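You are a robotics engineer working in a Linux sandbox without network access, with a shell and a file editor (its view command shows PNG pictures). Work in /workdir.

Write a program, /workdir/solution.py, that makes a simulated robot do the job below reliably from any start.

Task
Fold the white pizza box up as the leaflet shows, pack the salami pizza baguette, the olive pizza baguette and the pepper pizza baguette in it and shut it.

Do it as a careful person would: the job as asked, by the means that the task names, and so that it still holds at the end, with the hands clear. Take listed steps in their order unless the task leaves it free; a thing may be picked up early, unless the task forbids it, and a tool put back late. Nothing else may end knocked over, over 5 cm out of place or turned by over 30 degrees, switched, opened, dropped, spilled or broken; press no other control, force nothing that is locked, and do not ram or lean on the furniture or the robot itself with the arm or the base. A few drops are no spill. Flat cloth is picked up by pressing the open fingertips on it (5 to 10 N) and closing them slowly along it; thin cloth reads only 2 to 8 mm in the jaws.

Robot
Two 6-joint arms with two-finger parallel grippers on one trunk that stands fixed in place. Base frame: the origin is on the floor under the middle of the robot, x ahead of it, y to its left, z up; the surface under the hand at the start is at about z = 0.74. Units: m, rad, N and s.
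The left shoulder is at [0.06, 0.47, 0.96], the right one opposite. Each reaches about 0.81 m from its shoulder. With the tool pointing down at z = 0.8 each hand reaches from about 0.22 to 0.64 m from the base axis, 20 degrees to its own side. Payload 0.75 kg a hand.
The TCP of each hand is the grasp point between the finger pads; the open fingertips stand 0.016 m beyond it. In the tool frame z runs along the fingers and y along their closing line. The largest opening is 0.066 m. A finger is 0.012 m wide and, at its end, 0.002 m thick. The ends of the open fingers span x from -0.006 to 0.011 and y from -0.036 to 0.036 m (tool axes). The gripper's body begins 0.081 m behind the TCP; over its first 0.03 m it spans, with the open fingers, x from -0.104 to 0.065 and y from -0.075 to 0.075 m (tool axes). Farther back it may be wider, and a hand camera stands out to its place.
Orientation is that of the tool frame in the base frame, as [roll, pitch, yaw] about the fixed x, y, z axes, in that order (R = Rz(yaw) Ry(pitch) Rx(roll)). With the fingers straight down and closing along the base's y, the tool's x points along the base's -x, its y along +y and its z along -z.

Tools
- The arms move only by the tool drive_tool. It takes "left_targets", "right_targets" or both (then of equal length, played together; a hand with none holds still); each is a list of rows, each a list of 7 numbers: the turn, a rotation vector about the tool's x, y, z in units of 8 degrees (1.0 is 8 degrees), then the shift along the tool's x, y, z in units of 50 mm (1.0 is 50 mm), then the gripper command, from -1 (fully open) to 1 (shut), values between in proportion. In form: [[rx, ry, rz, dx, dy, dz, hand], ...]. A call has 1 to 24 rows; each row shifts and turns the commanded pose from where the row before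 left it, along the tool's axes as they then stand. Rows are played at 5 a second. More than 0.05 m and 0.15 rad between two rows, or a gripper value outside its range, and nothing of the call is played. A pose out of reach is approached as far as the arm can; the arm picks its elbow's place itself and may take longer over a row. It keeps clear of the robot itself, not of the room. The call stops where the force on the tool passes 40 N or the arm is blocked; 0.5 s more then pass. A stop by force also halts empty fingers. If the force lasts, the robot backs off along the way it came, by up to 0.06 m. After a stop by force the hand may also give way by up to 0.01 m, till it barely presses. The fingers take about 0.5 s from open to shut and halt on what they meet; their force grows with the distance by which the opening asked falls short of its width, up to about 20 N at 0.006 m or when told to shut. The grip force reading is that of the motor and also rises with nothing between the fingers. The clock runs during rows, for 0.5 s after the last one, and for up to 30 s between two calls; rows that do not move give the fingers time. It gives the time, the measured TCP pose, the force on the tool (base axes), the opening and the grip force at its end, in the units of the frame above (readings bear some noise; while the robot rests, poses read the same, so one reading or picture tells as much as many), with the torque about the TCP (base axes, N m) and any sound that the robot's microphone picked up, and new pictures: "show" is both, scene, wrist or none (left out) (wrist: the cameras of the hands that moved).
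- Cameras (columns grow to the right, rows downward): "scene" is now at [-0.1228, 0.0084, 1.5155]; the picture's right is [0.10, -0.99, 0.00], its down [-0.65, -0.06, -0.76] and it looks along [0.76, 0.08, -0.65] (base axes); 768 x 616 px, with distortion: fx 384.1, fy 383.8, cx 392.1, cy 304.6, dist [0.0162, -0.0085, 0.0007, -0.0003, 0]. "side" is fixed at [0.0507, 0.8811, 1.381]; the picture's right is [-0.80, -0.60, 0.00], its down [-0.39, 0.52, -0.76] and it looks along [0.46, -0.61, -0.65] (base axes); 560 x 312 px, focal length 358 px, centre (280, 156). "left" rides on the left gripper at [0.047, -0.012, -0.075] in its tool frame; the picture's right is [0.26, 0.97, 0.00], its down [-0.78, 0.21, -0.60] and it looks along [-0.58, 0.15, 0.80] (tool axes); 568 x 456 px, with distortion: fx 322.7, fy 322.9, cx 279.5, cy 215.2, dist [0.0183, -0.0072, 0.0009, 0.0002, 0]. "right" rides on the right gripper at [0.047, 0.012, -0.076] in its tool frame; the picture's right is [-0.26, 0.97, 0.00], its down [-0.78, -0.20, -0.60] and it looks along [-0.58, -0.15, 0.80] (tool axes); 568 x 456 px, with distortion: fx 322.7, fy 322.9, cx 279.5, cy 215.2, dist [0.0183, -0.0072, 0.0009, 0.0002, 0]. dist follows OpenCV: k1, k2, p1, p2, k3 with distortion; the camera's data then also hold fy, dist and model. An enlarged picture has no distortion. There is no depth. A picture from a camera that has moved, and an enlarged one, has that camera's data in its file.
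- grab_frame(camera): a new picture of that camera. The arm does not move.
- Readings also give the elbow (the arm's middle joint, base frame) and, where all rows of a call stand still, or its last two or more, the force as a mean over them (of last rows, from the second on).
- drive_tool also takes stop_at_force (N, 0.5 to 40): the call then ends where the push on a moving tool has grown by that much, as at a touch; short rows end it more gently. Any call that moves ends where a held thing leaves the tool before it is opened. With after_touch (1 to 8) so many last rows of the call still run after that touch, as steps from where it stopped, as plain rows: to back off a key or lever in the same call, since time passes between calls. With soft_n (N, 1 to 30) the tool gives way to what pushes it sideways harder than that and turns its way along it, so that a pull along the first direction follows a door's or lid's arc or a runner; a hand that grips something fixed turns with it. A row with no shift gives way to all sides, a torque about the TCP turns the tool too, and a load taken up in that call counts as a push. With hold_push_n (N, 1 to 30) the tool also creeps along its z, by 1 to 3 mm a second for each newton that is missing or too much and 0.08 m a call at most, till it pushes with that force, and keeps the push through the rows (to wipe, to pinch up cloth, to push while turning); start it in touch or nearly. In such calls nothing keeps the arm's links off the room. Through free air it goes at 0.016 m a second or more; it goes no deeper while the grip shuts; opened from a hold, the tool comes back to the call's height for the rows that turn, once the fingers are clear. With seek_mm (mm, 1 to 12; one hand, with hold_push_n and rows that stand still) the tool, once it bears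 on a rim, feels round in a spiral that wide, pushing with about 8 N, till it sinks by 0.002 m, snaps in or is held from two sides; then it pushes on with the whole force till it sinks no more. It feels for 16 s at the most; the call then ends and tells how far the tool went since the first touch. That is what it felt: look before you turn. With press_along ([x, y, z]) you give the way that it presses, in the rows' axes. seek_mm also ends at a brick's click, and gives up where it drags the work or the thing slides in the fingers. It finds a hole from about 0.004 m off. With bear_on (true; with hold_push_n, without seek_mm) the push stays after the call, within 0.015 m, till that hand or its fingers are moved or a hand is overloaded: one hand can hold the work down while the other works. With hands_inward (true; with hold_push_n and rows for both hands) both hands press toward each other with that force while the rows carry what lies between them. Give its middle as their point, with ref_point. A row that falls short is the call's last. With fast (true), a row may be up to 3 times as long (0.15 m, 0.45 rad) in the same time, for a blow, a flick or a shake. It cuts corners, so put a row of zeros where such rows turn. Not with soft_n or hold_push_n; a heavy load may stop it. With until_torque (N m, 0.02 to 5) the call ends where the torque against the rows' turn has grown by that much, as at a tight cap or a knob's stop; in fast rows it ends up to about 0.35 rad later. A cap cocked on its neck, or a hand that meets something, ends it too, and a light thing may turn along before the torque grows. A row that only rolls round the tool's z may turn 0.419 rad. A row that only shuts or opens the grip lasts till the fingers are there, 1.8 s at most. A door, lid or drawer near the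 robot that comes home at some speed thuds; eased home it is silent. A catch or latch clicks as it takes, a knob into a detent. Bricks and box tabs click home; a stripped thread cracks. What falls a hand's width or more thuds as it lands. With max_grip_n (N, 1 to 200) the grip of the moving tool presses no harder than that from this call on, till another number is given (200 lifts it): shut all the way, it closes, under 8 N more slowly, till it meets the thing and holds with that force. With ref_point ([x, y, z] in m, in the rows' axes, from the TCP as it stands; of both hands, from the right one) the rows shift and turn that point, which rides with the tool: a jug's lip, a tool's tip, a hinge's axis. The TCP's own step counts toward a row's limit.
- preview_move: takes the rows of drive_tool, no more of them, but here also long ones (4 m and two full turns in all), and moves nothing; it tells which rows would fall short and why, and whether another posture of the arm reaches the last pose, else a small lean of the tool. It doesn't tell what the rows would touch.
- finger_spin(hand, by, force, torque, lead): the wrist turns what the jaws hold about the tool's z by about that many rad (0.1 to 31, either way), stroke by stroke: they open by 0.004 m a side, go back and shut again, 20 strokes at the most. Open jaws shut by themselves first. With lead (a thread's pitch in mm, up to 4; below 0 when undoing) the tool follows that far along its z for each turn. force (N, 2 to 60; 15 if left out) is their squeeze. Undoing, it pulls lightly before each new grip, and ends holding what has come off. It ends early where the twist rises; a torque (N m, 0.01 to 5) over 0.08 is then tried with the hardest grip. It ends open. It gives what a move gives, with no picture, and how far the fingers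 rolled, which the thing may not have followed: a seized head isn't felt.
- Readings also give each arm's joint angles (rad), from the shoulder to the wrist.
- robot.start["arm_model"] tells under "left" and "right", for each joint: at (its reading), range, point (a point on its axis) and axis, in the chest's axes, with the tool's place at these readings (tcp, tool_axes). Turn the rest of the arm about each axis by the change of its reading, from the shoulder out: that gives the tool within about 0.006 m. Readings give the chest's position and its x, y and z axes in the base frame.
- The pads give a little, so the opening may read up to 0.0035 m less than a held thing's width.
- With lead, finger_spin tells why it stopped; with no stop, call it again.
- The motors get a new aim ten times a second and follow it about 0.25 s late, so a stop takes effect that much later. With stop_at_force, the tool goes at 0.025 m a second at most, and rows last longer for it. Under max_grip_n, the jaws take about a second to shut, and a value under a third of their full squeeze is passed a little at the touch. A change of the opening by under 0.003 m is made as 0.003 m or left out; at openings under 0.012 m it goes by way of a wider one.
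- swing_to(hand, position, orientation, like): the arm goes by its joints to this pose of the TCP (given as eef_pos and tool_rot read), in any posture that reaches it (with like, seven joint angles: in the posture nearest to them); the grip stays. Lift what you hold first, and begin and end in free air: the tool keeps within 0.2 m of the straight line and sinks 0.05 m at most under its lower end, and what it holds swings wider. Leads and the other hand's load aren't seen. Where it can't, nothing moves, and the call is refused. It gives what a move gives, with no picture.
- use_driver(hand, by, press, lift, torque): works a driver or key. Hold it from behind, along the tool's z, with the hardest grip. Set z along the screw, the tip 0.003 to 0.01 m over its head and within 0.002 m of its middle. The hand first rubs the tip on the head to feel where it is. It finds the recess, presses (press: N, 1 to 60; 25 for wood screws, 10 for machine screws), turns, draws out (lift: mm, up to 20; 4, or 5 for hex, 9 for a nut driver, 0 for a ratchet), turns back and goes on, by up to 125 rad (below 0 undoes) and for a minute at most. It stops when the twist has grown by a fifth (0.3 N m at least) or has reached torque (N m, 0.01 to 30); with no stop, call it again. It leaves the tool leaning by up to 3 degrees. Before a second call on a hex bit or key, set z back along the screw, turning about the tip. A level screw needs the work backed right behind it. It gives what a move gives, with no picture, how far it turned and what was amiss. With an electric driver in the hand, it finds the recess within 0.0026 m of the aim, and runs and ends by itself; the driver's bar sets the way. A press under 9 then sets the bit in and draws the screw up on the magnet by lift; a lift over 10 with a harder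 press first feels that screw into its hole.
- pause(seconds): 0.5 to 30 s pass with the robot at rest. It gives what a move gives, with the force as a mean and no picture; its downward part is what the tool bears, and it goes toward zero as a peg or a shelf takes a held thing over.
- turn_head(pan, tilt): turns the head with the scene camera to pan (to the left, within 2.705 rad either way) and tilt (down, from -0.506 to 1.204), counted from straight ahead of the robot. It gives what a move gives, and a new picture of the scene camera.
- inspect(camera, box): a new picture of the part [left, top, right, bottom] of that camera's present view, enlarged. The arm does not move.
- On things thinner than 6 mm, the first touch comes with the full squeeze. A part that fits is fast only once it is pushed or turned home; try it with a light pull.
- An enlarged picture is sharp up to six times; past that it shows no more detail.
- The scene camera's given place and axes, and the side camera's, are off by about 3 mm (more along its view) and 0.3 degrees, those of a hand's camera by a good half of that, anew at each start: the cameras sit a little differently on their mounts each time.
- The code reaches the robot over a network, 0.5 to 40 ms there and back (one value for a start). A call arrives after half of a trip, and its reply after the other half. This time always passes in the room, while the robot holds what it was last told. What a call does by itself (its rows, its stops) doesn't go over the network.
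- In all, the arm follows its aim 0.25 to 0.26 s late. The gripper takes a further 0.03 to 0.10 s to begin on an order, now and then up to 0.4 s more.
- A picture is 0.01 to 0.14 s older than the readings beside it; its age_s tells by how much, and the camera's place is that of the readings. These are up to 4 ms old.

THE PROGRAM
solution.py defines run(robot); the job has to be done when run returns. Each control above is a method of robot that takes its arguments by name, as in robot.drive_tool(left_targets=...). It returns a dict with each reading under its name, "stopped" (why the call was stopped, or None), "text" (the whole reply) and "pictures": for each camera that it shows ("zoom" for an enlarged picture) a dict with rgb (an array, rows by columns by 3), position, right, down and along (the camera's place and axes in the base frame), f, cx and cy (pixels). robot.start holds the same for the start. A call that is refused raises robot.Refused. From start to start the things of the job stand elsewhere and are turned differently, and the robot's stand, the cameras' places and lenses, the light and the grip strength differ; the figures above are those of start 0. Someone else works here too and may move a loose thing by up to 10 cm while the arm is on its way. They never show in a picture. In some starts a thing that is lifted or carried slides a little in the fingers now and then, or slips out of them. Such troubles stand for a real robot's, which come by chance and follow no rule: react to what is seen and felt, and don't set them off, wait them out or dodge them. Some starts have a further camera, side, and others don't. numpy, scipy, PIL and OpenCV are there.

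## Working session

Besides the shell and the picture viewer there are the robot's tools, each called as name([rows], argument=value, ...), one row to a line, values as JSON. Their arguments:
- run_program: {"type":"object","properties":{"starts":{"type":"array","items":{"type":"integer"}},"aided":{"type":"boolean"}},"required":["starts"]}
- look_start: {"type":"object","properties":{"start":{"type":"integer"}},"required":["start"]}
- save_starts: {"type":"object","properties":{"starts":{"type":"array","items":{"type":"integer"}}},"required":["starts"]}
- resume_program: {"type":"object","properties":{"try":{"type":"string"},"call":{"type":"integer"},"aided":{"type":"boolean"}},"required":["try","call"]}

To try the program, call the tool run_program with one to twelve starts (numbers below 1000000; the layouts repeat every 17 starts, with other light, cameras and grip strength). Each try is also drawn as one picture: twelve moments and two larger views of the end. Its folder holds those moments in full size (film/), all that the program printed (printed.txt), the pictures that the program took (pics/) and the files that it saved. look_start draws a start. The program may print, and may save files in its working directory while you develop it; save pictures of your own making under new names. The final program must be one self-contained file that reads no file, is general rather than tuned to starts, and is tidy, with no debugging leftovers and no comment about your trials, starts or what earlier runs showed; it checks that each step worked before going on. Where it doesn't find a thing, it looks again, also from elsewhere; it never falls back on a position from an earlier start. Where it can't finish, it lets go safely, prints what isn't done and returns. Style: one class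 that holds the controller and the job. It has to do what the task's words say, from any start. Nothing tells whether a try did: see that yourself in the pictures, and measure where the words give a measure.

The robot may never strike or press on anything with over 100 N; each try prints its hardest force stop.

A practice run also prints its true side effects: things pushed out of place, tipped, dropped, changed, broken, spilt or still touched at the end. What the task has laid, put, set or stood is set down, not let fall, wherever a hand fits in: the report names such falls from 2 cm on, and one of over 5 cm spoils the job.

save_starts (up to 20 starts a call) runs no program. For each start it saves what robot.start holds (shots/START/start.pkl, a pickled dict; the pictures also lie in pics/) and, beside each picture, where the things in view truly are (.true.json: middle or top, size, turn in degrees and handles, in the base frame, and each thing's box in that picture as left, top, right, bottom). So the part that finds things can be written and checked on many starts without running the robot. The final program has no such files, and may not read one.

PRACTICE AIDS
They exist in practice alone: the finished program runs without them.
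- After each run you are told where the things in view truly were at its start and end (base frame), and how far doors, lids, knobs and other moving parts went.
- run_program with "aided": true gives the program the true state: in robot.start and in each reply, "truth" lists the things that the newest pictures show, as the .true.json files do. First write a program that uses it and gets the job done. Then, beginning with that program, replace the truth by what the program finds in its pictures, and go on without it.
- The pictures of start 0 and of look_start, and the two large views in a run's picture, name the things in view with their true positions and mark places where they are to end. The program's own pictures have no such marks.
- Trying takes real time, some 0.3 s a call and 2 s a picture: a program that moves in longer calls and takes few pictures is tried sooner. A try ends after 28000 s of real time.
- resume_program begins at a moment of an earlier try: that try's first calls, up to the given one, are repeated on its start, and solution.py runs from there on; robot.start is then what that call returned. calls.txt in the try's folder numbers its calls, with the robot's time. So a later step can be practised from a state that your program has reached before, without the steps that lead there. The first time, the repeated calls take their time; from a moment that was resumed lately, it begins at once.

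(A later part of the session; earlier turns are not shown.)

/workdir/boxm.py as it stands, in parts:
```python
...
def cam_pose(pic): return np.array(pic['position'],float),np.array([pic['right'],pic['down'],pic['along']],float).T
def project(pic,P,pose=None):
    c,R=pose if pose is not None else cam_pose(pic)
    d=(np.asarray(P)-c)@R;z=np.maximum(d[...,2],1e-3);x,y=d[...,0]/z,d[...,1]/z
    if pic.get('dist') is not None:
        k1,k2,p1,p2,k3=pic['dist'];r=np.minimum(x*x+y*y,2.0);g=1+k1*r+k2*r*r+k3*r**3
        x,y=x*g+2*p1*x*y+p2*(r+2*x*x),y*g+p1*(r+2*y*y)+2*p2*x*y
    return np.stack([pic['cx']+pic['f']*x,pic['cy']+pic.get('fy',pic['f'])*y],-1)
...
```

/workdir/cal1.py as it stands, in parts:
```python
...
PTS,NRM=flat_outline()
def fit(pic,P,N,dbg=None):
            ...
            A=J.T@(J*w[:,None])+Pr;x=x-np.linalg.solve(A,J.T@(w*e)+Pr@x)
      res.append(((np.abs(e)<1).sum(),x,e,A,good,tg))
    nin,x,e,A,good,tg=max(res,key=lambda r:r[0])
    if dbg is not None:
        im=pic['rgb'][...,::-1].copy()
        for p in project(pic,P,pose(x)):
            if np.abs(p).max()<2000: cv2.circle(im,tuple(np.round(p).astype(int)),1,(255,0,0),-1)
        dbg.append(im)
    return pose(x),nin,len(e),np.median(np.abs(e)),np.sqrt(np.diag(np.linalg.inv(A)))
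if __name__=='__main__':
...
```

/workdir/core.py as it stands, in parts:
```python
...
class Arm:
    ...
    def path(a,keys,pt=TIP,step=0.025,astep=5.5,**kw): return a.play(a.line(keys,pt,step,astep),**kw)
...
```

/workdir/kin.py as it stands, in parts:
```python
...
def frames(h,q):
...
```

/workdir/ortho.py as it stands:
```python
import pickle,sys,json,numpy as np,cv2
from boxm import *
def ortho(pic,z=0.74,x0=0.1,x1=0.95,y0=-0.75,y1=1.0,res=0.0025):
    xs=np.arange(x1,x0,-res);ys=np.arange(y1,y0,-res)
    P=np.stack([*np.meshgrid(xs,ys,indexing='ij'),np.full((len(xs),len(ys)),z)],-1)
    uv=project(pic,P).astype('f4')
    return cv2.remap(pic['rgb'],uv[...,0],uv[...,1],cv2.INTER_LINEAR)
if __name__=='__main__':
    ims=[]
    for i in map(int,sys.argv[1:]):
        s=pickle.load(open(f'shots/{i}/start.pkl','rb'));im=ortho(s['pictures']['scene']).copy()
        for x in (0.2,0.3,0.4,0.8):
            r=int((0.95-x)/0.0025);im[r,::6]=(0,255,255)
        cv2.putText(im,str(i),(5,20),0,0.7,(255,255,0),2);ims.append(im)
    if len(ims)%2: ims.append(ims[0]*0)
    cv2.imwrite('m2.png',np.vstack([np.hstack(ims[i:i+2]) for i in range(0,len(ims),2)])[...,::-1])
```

View /workdir/m2.png

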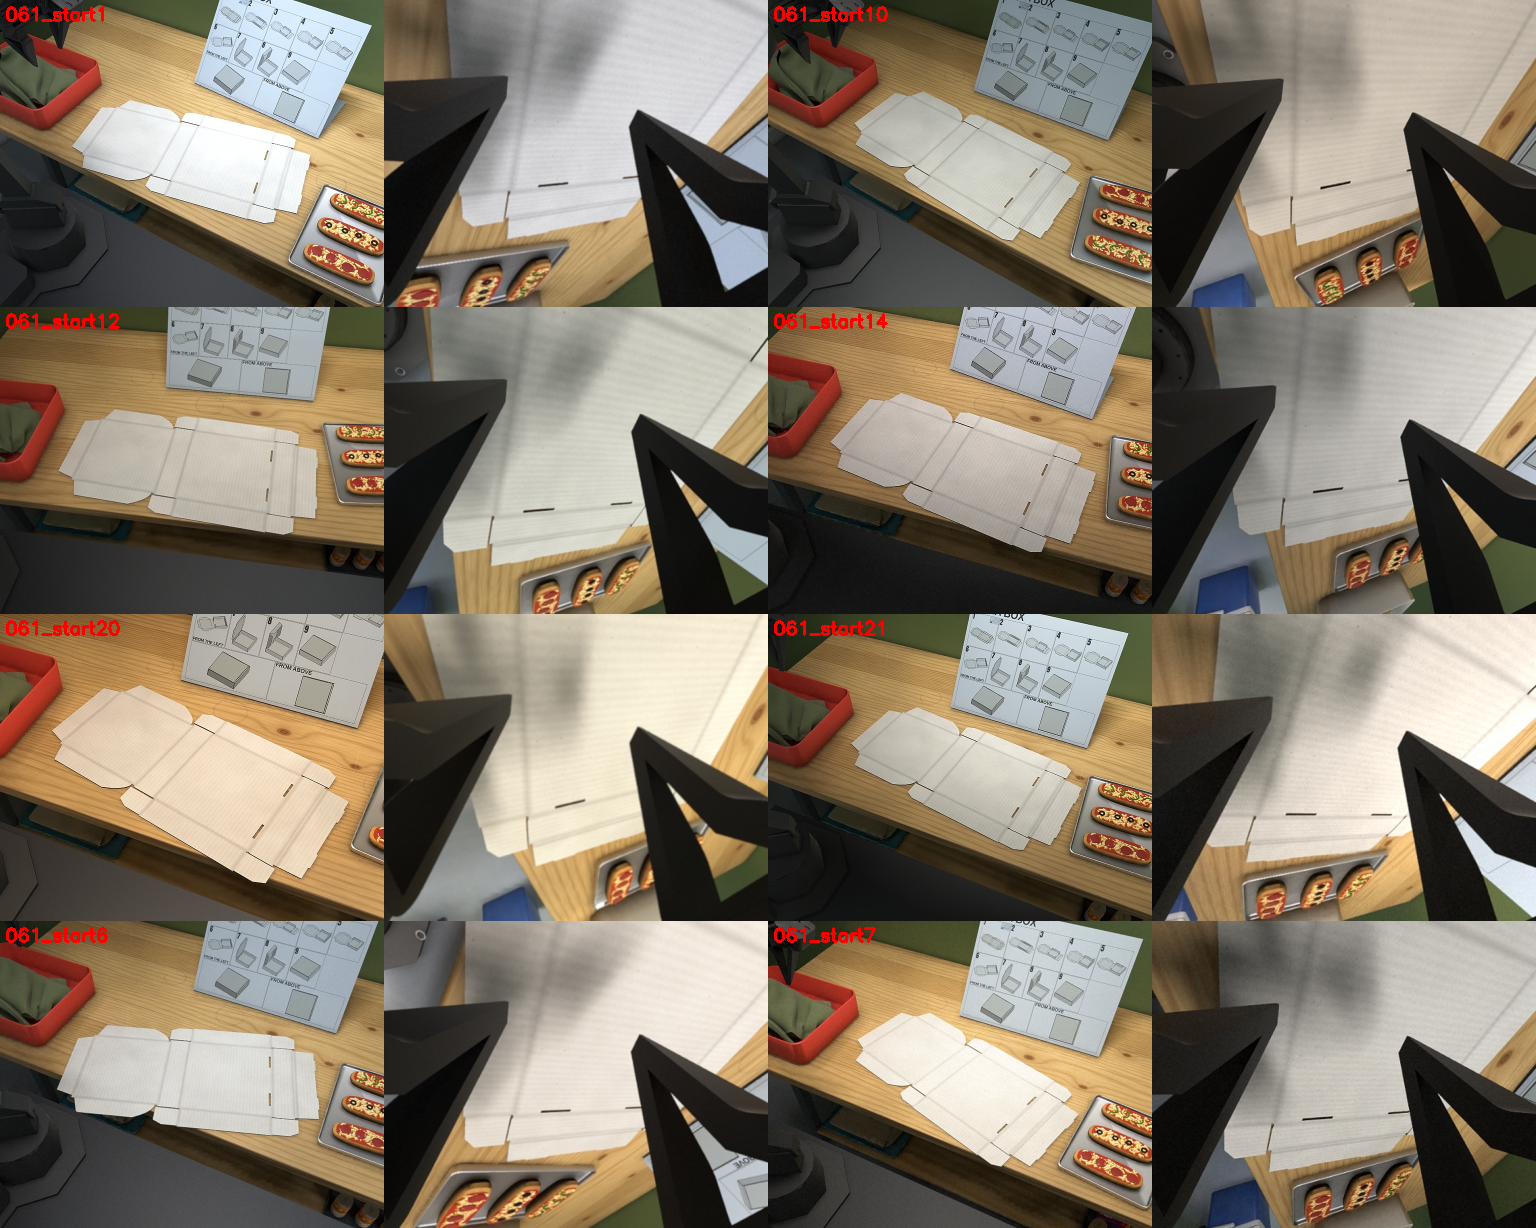

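```bash
cd /workdir; cat > /tmp/b.py <<'E'
import sys;sys.path.insert(0,'/workdir')
import pickle,glob,cv2,numpy as np,kin,cal1
from boxm import *
res={}
for f in sorted(glob.glob('/workdir/runs/061*/cal.pkl')):
    T,c,B,out,am=pickle.load(open(f,'rb'));n=f.split('/')[-2][9:];res[n]=[]
    for tag,h,r,pic in out:
        if h is None: continue
        pic=dict(pic);rgb=pic['rgb'].astype('f4');m=rgb.reshape(-1,3);m=m[m[:,2]>np.percentile(m[:,2],85)].mean(0);pic['rgb']=np.clip(rgb*(m.mean()/m),0,255).astype('u1')
        (c1,R1),nin,nn,e,sd=cal1.fit(pic,cal1.PTS@B.T+c,cal1.NRM@B.T)
        c0,R0=cam_pose(pic);D=R1@R0.T;p=np.array(r[h+'_eef_pos']);Rt=Rot.from_euler('xyz',r[h+'_tool_rot']).as_matrix();p=p+Rt[:,2]*0.016;pt=c1+D@(p-c0)
        q=np.delete(r[h+'_joint angles'],2);w=Rot.from_matrix(D).as_rotvec()
        res[n].append((tag,h,q,p,Rt,pt-p,w,sd,nin,nn))
pickle.dump(res,open('/workdir/fit061.pkl','wb'))
for n in list(res)[:4]:
    print(n)
    for tag,h,q,p,Rt,d,w,sd,nin,nn in res[n]: print(' ',tag,nin,nn,'sd %.1f'%(sd[:3].max()*1000),'dp',d*1000,'tool w',np.degrees(Rt.T@w))
E
time python3 /tmp/b.py | sed 's/  */ /g'
```

```text
1
 L0 246 249 sd 0.7 dp [ 2. -3. 1.9] tool w [-1.5 -0.9 -0.4]
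 L1 190 193 sd 0.7 dp [-1.1 -5.5 2.6] tool w [-0.4 -1.4 -0.7]
 L2 146 146 sd 1.6 dp [ 1.7 -2.9 -2.8] tool w [-1.4 -1. 0. ]
 L3 163 163 sd 1.4 dp [ 0.9 -1.1 1.7] tool w [-1.4 -1. -0.4]
 L4 152 153 sd 2.1 dp [-6.4 -3.9 -2.8] tool w [ 1.3 -0.7 -0.7]
 L5 241 258 sd 0.4 dp [-1.2 -4.1 1.7] tool w [ 1. 1.8 -0.4]
 L6 111 115 sd 1.0 dp [-0.7 -2.4 1.2] tool w [ 1.7 -1. -0.3]
 L7 70 70 sd 3.5 dp [3.2 1.5 0.6] tool w [ 0.3 -1.3 -0.8]
 L8 143 155 sd 1.2 dp [-3.6 8.9 -2.1] tool w [-1.3 -1.1 -0.5]
 R0 192 201 sd 1.3 dp [ 3. -3.4 -4. ] tool w [0.1 1.3 2.5]
 R2 219 240 sd 1.2 dp [ 4.4 -2.4 -4.9] tool w [0.2 1.3 2.6]
10
 L0 281 284 sd 0.6 dp [-0.9 -0.9 1.3] tool w [-2.1 4.2 4.2]
 L1 180 181 sd 0.7 dp [ -2. -11.3 3. ] tool w [-2.2 -0.4 6.5]
 L2 131 140 sd 1.7 dp [-1.1 4.2 -4.8] tool w [-2.3 4.9 2.2]
 L3 152 162 sd 1.5 dp [-1.5 -1.9 0.4] tool w [-2.5 3.5 4.3]
 L5 348 356 sd 0.3 dp [ 3.6 -4.2 -2.3] tool w [ 3.6 -3.3 3.5]
 L6 113 114 sd 1.3 dp [ 0.9 -6.3 -2.3] tool w [-3. -3.3 3.1]
 L7 88 88 sd 2.9 dp [-0.2 1.3 -0.3] tool w [-4.8 -0.8 3.5]
 L8 157 169 sd 1.3 dp [-9.9 -3.7 -8.9] tool w [-4.9 2.8 2.2]
 R0 371 383 sd 0.6 dp [ 3.8 -11.2 -2.2] tool w [-1.3 1.4 -0.2]
 R1 259 329 sd 0.5 dp [ 10.8 -11.5 1. ] tool w [-0.3 -0.1 0.3]
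 R2 249 262 sd 1.1 dp [ 4.7 -12.6 -1.7] tool w [-0.7 1.1 0.1]
12
 L0 265 274 sd 0.7 dp [ 2.2 4.4 -0.4] tool w [ 1.9 1.8 -2.6]
 L1 217 224 sd 0.5 dp [ 7.3 7.8 -0.4] tool w [ 0.9 2.5 -2.4]
 L2 125 135 sd 1.0 dp [3.6 5.6 3. ] tool w [ 2. 1.6 -2.6]
 L3 156 156 sd 1.6 dp [ 1.5 4.8 -2.3] tool w [ 2. 1.6 -2.5]
 L4 142 142 sd 1.8 dp [10.8 6.7 2. ] tool w [-0.5 2.5 -2.3]
 L6 116 120 sd 1.2 dp [ 5.1 8.5 -5.1] tool w [-2. 1.3 -2.4]
 L7 79 79 sd 3.2 dp [-1. 8. -1.3] tool w [-0.6 1.7 -1.9]
 L8 147 153 sd 1.9 dp [ 5.2 -6.6 5.6] tool w [ 1.8 1.1 -2.8]
 R0 143 147 sd 1.5 dp [-7.5 5.5 2.7] tool w [-0.4 -1.3 -1. ]
 R1 174 264 sd 0.5 dp [-10.9 -4.1 -8.2] tool w [-1.3 3.5 -0.1]
 R4 303 309 sd 0.5 dp [-1.6 -0.4 -3.4] tool w [ 1.7 1.5 -0.2]
14
 L0 255 255 sd 0.7 dp [-1.8 -4.7 -1.2] tool w [-1.3 -0.3 2.1]
 L1 181 182 sd 0.7 dp [-4. -8.4 0.8] tool w [-0.4 -1.4 2.2]
 L2 117 122 sd 1.7 dp [-2.7 -4.2 -2.4] tool w [-1.1 0. 2.3]
 L3 162 163 sd 1.5 dp [-2.7 -3. 0.1] tool w [-1.3 -0.1 1.9]
 L4 150 150 sd 1.9 dp [-6.9 -8. -2.1] tool w [ 0.5 -1.2 2. ]
 L5 253 273 sd 0.3 dp [-2. -5.4 0. ] tool w [1.3 1.3 2.1]
 L6 92 92 sd 1.5 dp [-1.9 -5.1 0.4] tool w [ 1.2 -1.2 2.1]
 L7 70 70 sd 3.4 dp [ 0.9 -3.3 -2.5] tool w [-0.4 -0.7 1.7]
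 L8 159 165 sd 1.3 dp [-5.3 1.7 -4.5] tool w [-1.6 -0.1 2.2]
 R0 349 358 sd 0.5 dp [-4.5 5.2 5.4] tool w [-0.6 -1.3 -3.4]
 R1 231 279 sd 0.5 dp [-4. -2.8 -1.4] tool w [ 0.3 1. -3.4]
 R2 246 254 sd 1.1 dp [-4.9 5.6 4.6] tool w [-0.7 -1.4 -3.5]
 R3 197 207 sd 0.8 dp [-5.9 5.2 5. ] tool w [-1. -1.2 -3.4]
 R4 284 285 sd 0.5 dp [-2.5 3.2 3.2] tool w [ 0.9 -0.8 -3.5]
real	0m20.648s
user	0m20.622s
sys	0m0.164s
```

```bash
cd /workdir; sed -i 's/return pose(x),nin,len(e),np.median(np.abs(e)),np.sqrt(np.diag(np.linalg.inv(A)))/fit.last=(x,A-Pr,P[good],tg[good],m[good],e);return pose(x),nin,len(e),np.median(np.abs(e)),np.sqrt(np.diag(np.linalg.inv(A)))/' cal1.py
cat > /tmp/b.py <<'E'
import sys;sys.path.insert(0,'/workdir')
import pickle,glob,cv2,numpy as np,kin,cal1
from boxm import *
res={}
for f in sorted(glob.glob('/workdir/runs/061*/cal.pkl')):
    T,c,B,out,am=pickle.load(open(f,'rb'));n=f.split('/')[-2][9:];res[n]=[]
    for tag,h,r,pic in out:
        if h is None: continue
        pic=dict(pic);rgb=pic['rgb'].astype('f4');m=rgb.reshape(-1,3);m=m[m[:,2]>np.percentile(m[:,2],85)].mean(0);pic['rgb']=np.clip(rgb*(m.mean()/m),0,255).astype('u1')
        cal1.fit(pic,cal1.PTS@B.T+c,cal1.NRM@B.T);x,A,P,tg,m,e=cal1.fit.last;k=np.abs(e)<1
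        pic.pop('rgb');res[n].append((tag,h,r,pic,P[k],tg[k],m[k],x))
pickle.dump(res,open('/workdir/fit061.pkl','wb'))
E
python3 /tmp/b.py
cat > /tmp/c.py <<'E'
import sys;sys.path.insert(0,'/workdir')
import pickle,numpy as np,kin
from boxm import *
from scipy.optimize import least_squares
np.set_printoptions(precision=1,suppress=True,linewidth=190)
res=pickle.load(open('/workdir/fit061.pkl','rb'))
def grav(h,q):
    p,R,a,o=kin.frames(h,q);ms=[(0.8,(o[1]+o[2])/2,2),(0.6,(o[2]+o[3])/2,3),(0.9,o[3]+R[:,2]*0.09,6)]
    return np.array([sum(m*np.cross(c-o[i],[0,0,-9.81])@a[i] for m,c,k in ms if i<k) for i in range(6)])
def true(h,r,x):
    q=np.delete(r[h+'_joint angles'],2);p=np.array(r[h+'_eef_pos']);Rt=Rot.from_euler('xyz',r[h+'_tool_rot']).as_matrix()
    p0,R0=kin.fk(h,q);p1,R1=kin.fk(h,q+x[:6]+x[18:24]*grav(h,q));D=R1@R0.T
    return p,Rt,p+p1-p0+x[6:9]+D@Rt@x[9:12],D@Rt
def cam(h,r,pic,x):
    p,Rt,p1,R1=true(h,r,x);c0,C0=cam_pose(pic)
    return p1+R1@(Rt.T@(c0-p)+x[12:15]),R1@Rot.from_rotvec(x[15:18]).as_matrix()@Rt.T@C0
M={'joint':[.05]*6+[1e-6]*6+[.0015]*3+[.003]*3+[1e-6]*6,'+base':[.05]*6+[.02]*3+[1e-6]*3+[.0015]*3+[.003]*3+[1e-6]*6,'+tool':[.05]*6+[1e-6]*3+[.02]*3+[.0015]*3+[.003]*3+[1e-6]*6,'+grav':[.05]*6+[1e-6]*6+[.0015]*3+[.003]*3+[.01]*6,'all':[.05]*6+[.02]*6+[.0015]*3+[.003]*3+[.01]*6}
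for n in res:
    D=[d for d in res[n] if d[1]=='left'];o=[]
    for name,sd in M.items():
        sd=np.array(sd)
        f=lambda y:np.concatenate([((project(pic,P[::3],cam(h,r,pic,y*sd))-tg[::3])*m[::3]).sum(1) for tag,h,r,pic,P,tg,m,x in D]+[y*2])
        s=least_squares(f,np.zeros(24),max_nfev=8);x=s.x*sd;o.append('%s %.2f'%(name,np.sqrt((s.fun[:-24]**2).mean())))
        if name=='joint': xj=x
    print(n,*o,'|',np.degrees(xj[:6]),'|',np.degrees(x[:6]),x[6:12]*1000,np.degrees(x[18:]))
E
time python3 /tmp/c.py | sed 's/  */ /g'
```

```text
1 joint 2.02 +base 0.45 +tool 2.02 +grav 1.42 all 0.42 | [ 0. 0.2 0.2 0.7 -1.5 -0. ] | [-0.3 0.1 -0.2 0.7 -1.5 -0.2] [-6.8 -1.1 -0.4 -0.6 1.2 -1.5] [-0. 0. -0.1 0.1 0. 0. ]
10 joint 2.24 +base 0.50 +tool 2.24 +grav 1.46 all 0.46 | [ 2. 0.2 0.6 -4.3 -2.3 -0.6] | [ 1.5 0.3 -0.7 -4.4 -1.9 -1. ] [-9.7 -3.1 0.3 -0.5 -2.3 0.3] [-0. 0. -0. 0.3 0.3 0. ]
12 joint 1.39 +base 0.44 +tool 1.38 +grav 1.11 all 0.41 | [-0.5 0.5 -0.9 -0.3 2.4 2.1] | [-0.1 0.3 -0.1 -0.2 2.5 2.5] [ 7.4 -0.6 1.3 -2. 0.9 0.9] [ 0. -0. 0. 0.3 0.1 0. ]
14 joint 2.55 +base 0.72 +tool 2.55 +grav 1.72 all 0.58 | [ 0.7 -0.4 0.7 -0.3 -1.5 -1.5] | [-0.5 0.2 -0.5 -0.2 -1.5 -2.5] [-12.1 -5.1 1.3 -0.7 0.6 3.4] [ 0. -0. 0.1 0.9 0.2 0. ]
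20 joint 1.33 +base 0.88 +tool 1.33 +grav 0.93 all 0.79 | [ 2.5 0.5 -0.5 -7.1 -0. -1.1] | [ 2.6 1.3 -0.5 -7.2 0. -0.9] [ 2.6 -0.7 3.1 1.8 -1.6 -2.9] [ 0. -0.1 0. -0. 0.3 0. ]
21 joint 1.87 +base 1.74 +tool 1.87 +grav 1.36 all 1.13 | [-2. -0.1 -0.1 5.2 1. 2.3] | [-2.4 -0.7 0.4 5.4 0.9 1.9] [ 1.1 -3.3 1.6 0.3 0.8 6.1] [0. 0. 0. 3.2 0.5 0. ]
6 joint 3.25 +base 0.85 +tool 3.25 +grav 2.36 all 0.75 | [-0.8 -0.2 0.9 3.4 -2.1 -0.3] | [-1.3 -1. 0.5 3.1 -1.8 -0.5] [-9.9 -0.2 -4.7 0.2 0.5 -0.5] [-0. 0.1 -0.2 -0.2 -0.1 0. ]
7 joint 0.78 +base 0.41 +tool 0.78 +grav 0.64 all 0.39 | [ 0. -0.1 -0. -0.3 0.4 2.9] | [ 0.4 -0.1 0.3 -0.2 0.5 3.1] [ 3.3 2.5 0.4 1.4 -0.7 -0.7] [ 0. 0. -0.1 0.1 0.1 0. ]
real	0m27.715s
user	0m49.037s
sys	0m0.083s
```

```bash
cd /workdir
cat > /tmp/a.py <<'E'
import sys;sys.path.insert(0,'/workdir')
import pickle,glob,cv2,numpy as np,kin
from boxm import *
from ortho import ortho
np.set_printoptions(precision=2,suppress=True,linewidth=190)
ims=[];E=[];tips=[]
for f in sorted(glob.glob('/workdir/runs/061*/cal.pkl')):
    T,c,B,out,am=pickle.load(open(f,'rb'));d={o[0]:o for o in out}
    for tag,h,r,pic in out:
        if h:
            p,R=kin.fk(h,r[h+'_joint angles']);Q=Rot.from_euler('xyz',r[h+'_tool_rot']).as_matrix();E.append(np.r_[(p-r[h+'_eef_pos'])*1000,np.degrees(Rot.from_matrix(R@Q.T).as_rotvec())])
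    t=T['olive pizza baguette']['centre'];ims.append(ortho(d['zoom'][3],0.764,t[0]-.13,t[0]+.13,t[1]-.02,t[1]+.14,0.001)[:260,:160])
    tips.append(d['L3'][3]['rgb'][80:260,130:450])
print(np.mean(E,0),np.std(E,0));print(r['left_joint angles'],r['left_eef_pos'],r['left_grip_width'],[k for k in r],{k:v for k,v in pic.items() if k!='rgb'});print(T['olive pizza baguette'],T['baking tray'])
cv2.imwrite('/workdir/m2.png',np.vstack([np.hstack(ims),np.hstack(tips[:4]),np.hstack(tips[4:])])[...,::-1])
E
python3 /tmp/a.py; cat runs/029*/log.txt | cut -c1-200 | sed 's/  */ /g' | head -24
```

```text
[-0.08  0.01  0.01 -0.01  0.01 -0.03] [0.33 0.31 0.39 0.08 0.06 0.08]
drag | t 14 y- [-41.9 100.1 2.7] y+ [-41.9 100.1 2.7] w 0.0 gf 17.9 e [14. 1.8 -6.3] F [12.3 -0. 10. ] | box -17 -2 1 y-2 t0 
calib 133 142 [0.9 0.5 0.8] [-1.8 -1.8 1.6] [-0.3 -0.6 -1.3]
== begin done at 18.4
squeezed | t 33 y- [-144. -2.3 -14.5] y+ [-96.3 -1.9 3.6] w 51.0 gf 7.7 e [ 5.3 -2.1 0.4] F [-2.7 3.7 5.5] | box 2 -0 1 y-2 t0 
rolled | t 36 y- [-131. -4.4 34.4] y+ [-96.6 -4.8 5.7] w 44.8 gf 2.7 e [ 6.6 -4.6 0.2] F [-6.3 2.9 14.7] | box 5 -2 1 y-3 t0 LS 68
let go | t 38 y- [-161.2 -2.3 57.5] y+ [-95.4 -2.7 57.5] w 65.9 gf 0.2 e [-1.3 -2.5 -5.4] F [ 7.5 -3.7 -2.7] | box 8 -2 1 y-2 t0 LS 31
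beside | t 44 y- [-149. -1.8 5.1] y+ [-102. -1.7 22.4] w 50.1 gf 0.1 e [ 0.1 -1.7 1.9] F [-4.7 4.2 4. ] | box -0 0 1 y-2 t0 LS 31
pinched | t 48 y- [-115.7 -0.6 28.3] y+ [-112.5 -0.5 29.5] w 3.4 gf 22.8 e [ 0.4 -0.5 1. ] F [-0.7 0.6 -3.2] | box 7 0 2 y-2 t0 LS 61
bent | t 52 y- [-85.6 2.7 24.8] y+ [-84. 2.8 22.6] w 2.7 gf 23.1 e [-0.6 2.8 3.5] F [-10.8 4.4 9.5] | box 1 5 1 y-3 t0 LS 138 RS 1 LF -2 LB -2
let go | t 79 y- [-127.3 1.6 87.4] y+ [-97.6 1.6 91.6] w 30.0 gf 0.0 e [-2.2 1.6 -1.7] F [-2.3 0.3 -6.3] | box -0 4 1 y-2 t0 LS 82 RS 1 LF -1 LB -1
== near done at 84.3
[ 62.6 60.8 52.8 51.5 20.4 -71. ]
ABORT out of reach right [342.5 205.2 770. ] [ 63.1 69.6 45.1 54.4 19.1 -73.6]Traceback (most recent call last):
  File "/tmp/a.py", line 14, in <module>
    print(np.mean(E,0),np.std(E,0));print(r['left_joint angles'],r['left_eef_pos'],r['left_grip_width'],[k for k in r],{k:v for k,v in pic.items() if k!='rgb'});print(T['olive pizza baguette'],T['baking tray'])
                                          ~^^^^^^^^^^^^^^^^^^^^^
TypeError: 'NoneType' object is not subscriptable
```

View /workdir/m2.png

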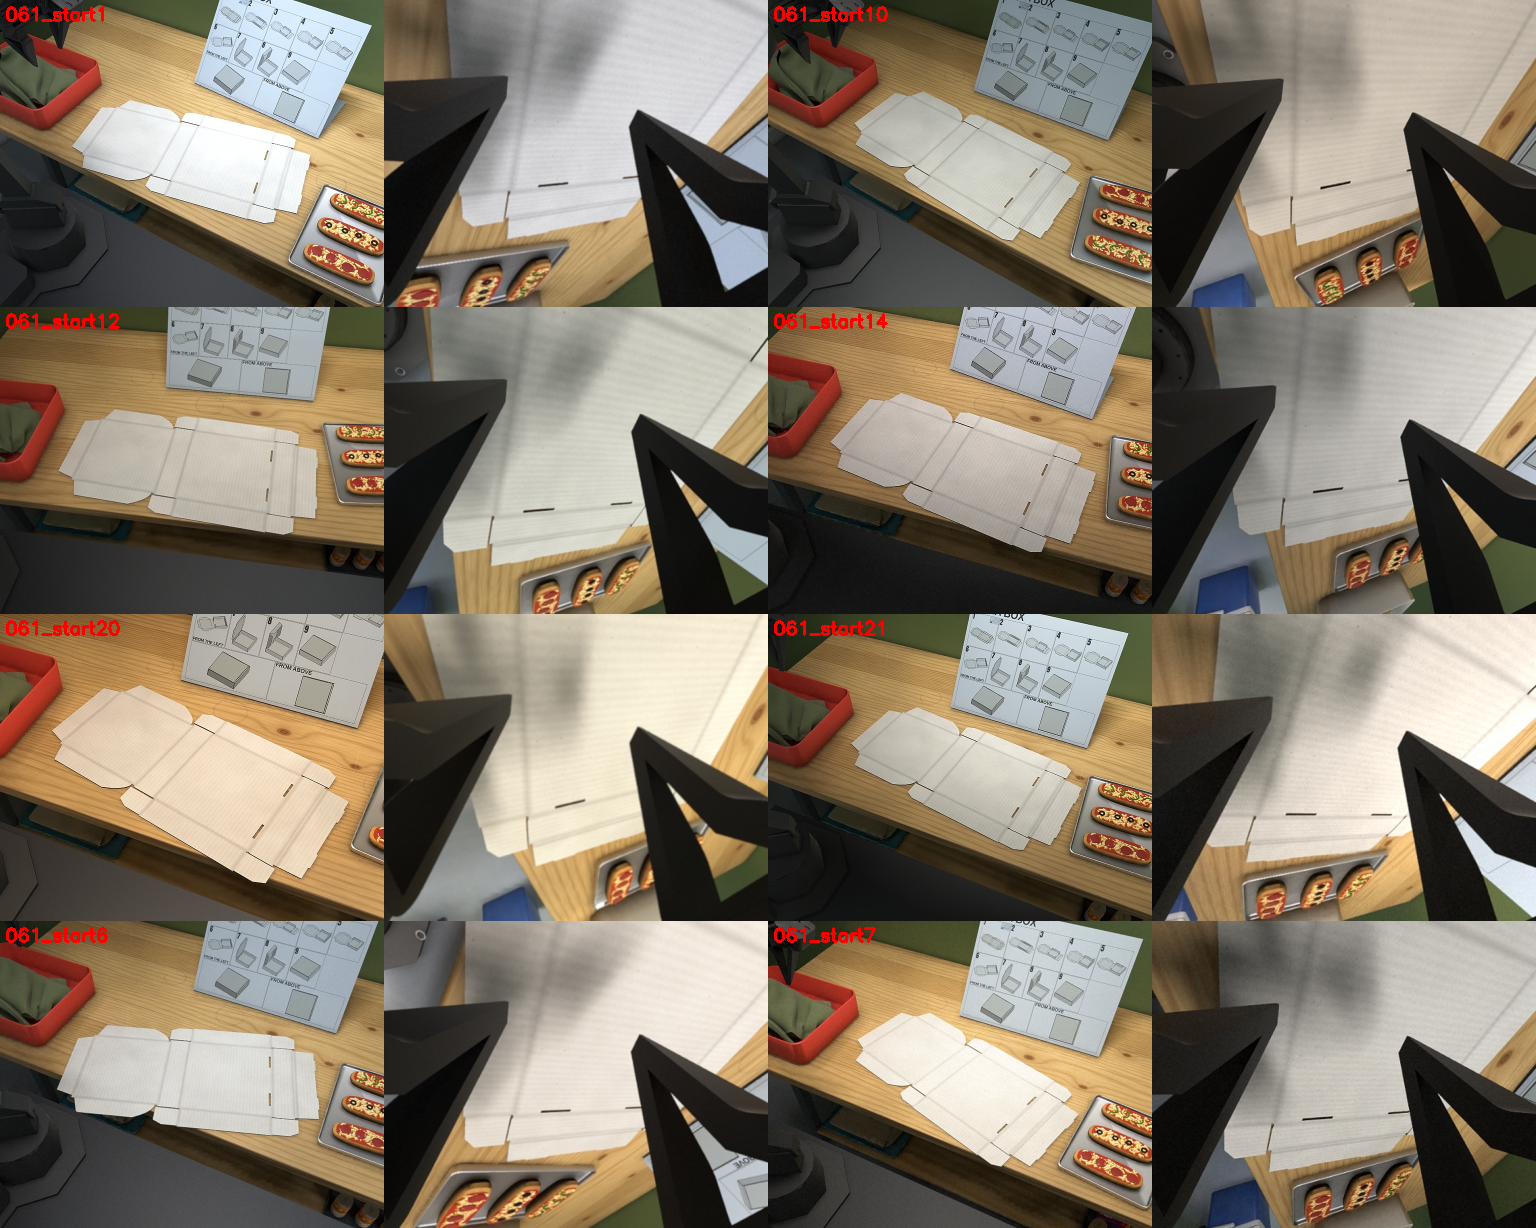

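```bash
cd /workdir; sed -i "s/^print(np.mean(E,0),np.std(E,0));/r=d['L3'][2];pic=d['L3'][3];/" /tmp/a.py; python3 /tmp/a.py | cut -c1-1500
```

```text
[0.293, 0.986, 0.0, 0.754, -0.003, 1.312, -1.562] [0.631, 0.2977, 0.8258] 0.0601 ['stopped', 'text', 'time_s', 'left_eef_pos', 'left_tool_rot', 'left_contact_force', 'left_torque', 'left_grip_width', 'left_gripper_force', 'left_joint angles', 'left_elbow', 'right_eef_pos', 'right_tool_rot', 'right_contact_force', 'right_torque', 'right_grip_width', 'right_gripper_force', 'right_joint angles', 'right_elbow', "left joints allow a turn about the tool's z of", 'chest position', 'chest axes', 'head pan, tilt'] {'position': array([0.63, 0.35, 0.9 ]), 'right': array([ 1.  , -0.03,  0.09]), 'down': array([-0.07, -0.79,  0.61]), 'along': array([ 0.05, -0.61, -0.79]), 'f': 322.7, 'cx': 279.5, 'cy': 215.2, 'fy': 322.9, 'dist': array([ 0.02, -0.01,  0.  ,  0.  ,  0.  ]), 'model': 'radial', 'age_s': 0.052}
{'name': 'olive pizza baguette', 'centre': [0.507, -0.059, 0.754], 'size': [0.15, 0.05, 0.02], 'yaw': -96.0, 'tilt': 0, 'foot_top_z': [0.744, 0.764]} {'name': 'baking tray', 'centre': [0.507, -0.059, 0.746], 'size': [0.2, 0.25, 0.012], 'yaw': -96.0, 'tilt': 0, 'foot_top_z': [0.74, 0.752]}
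```

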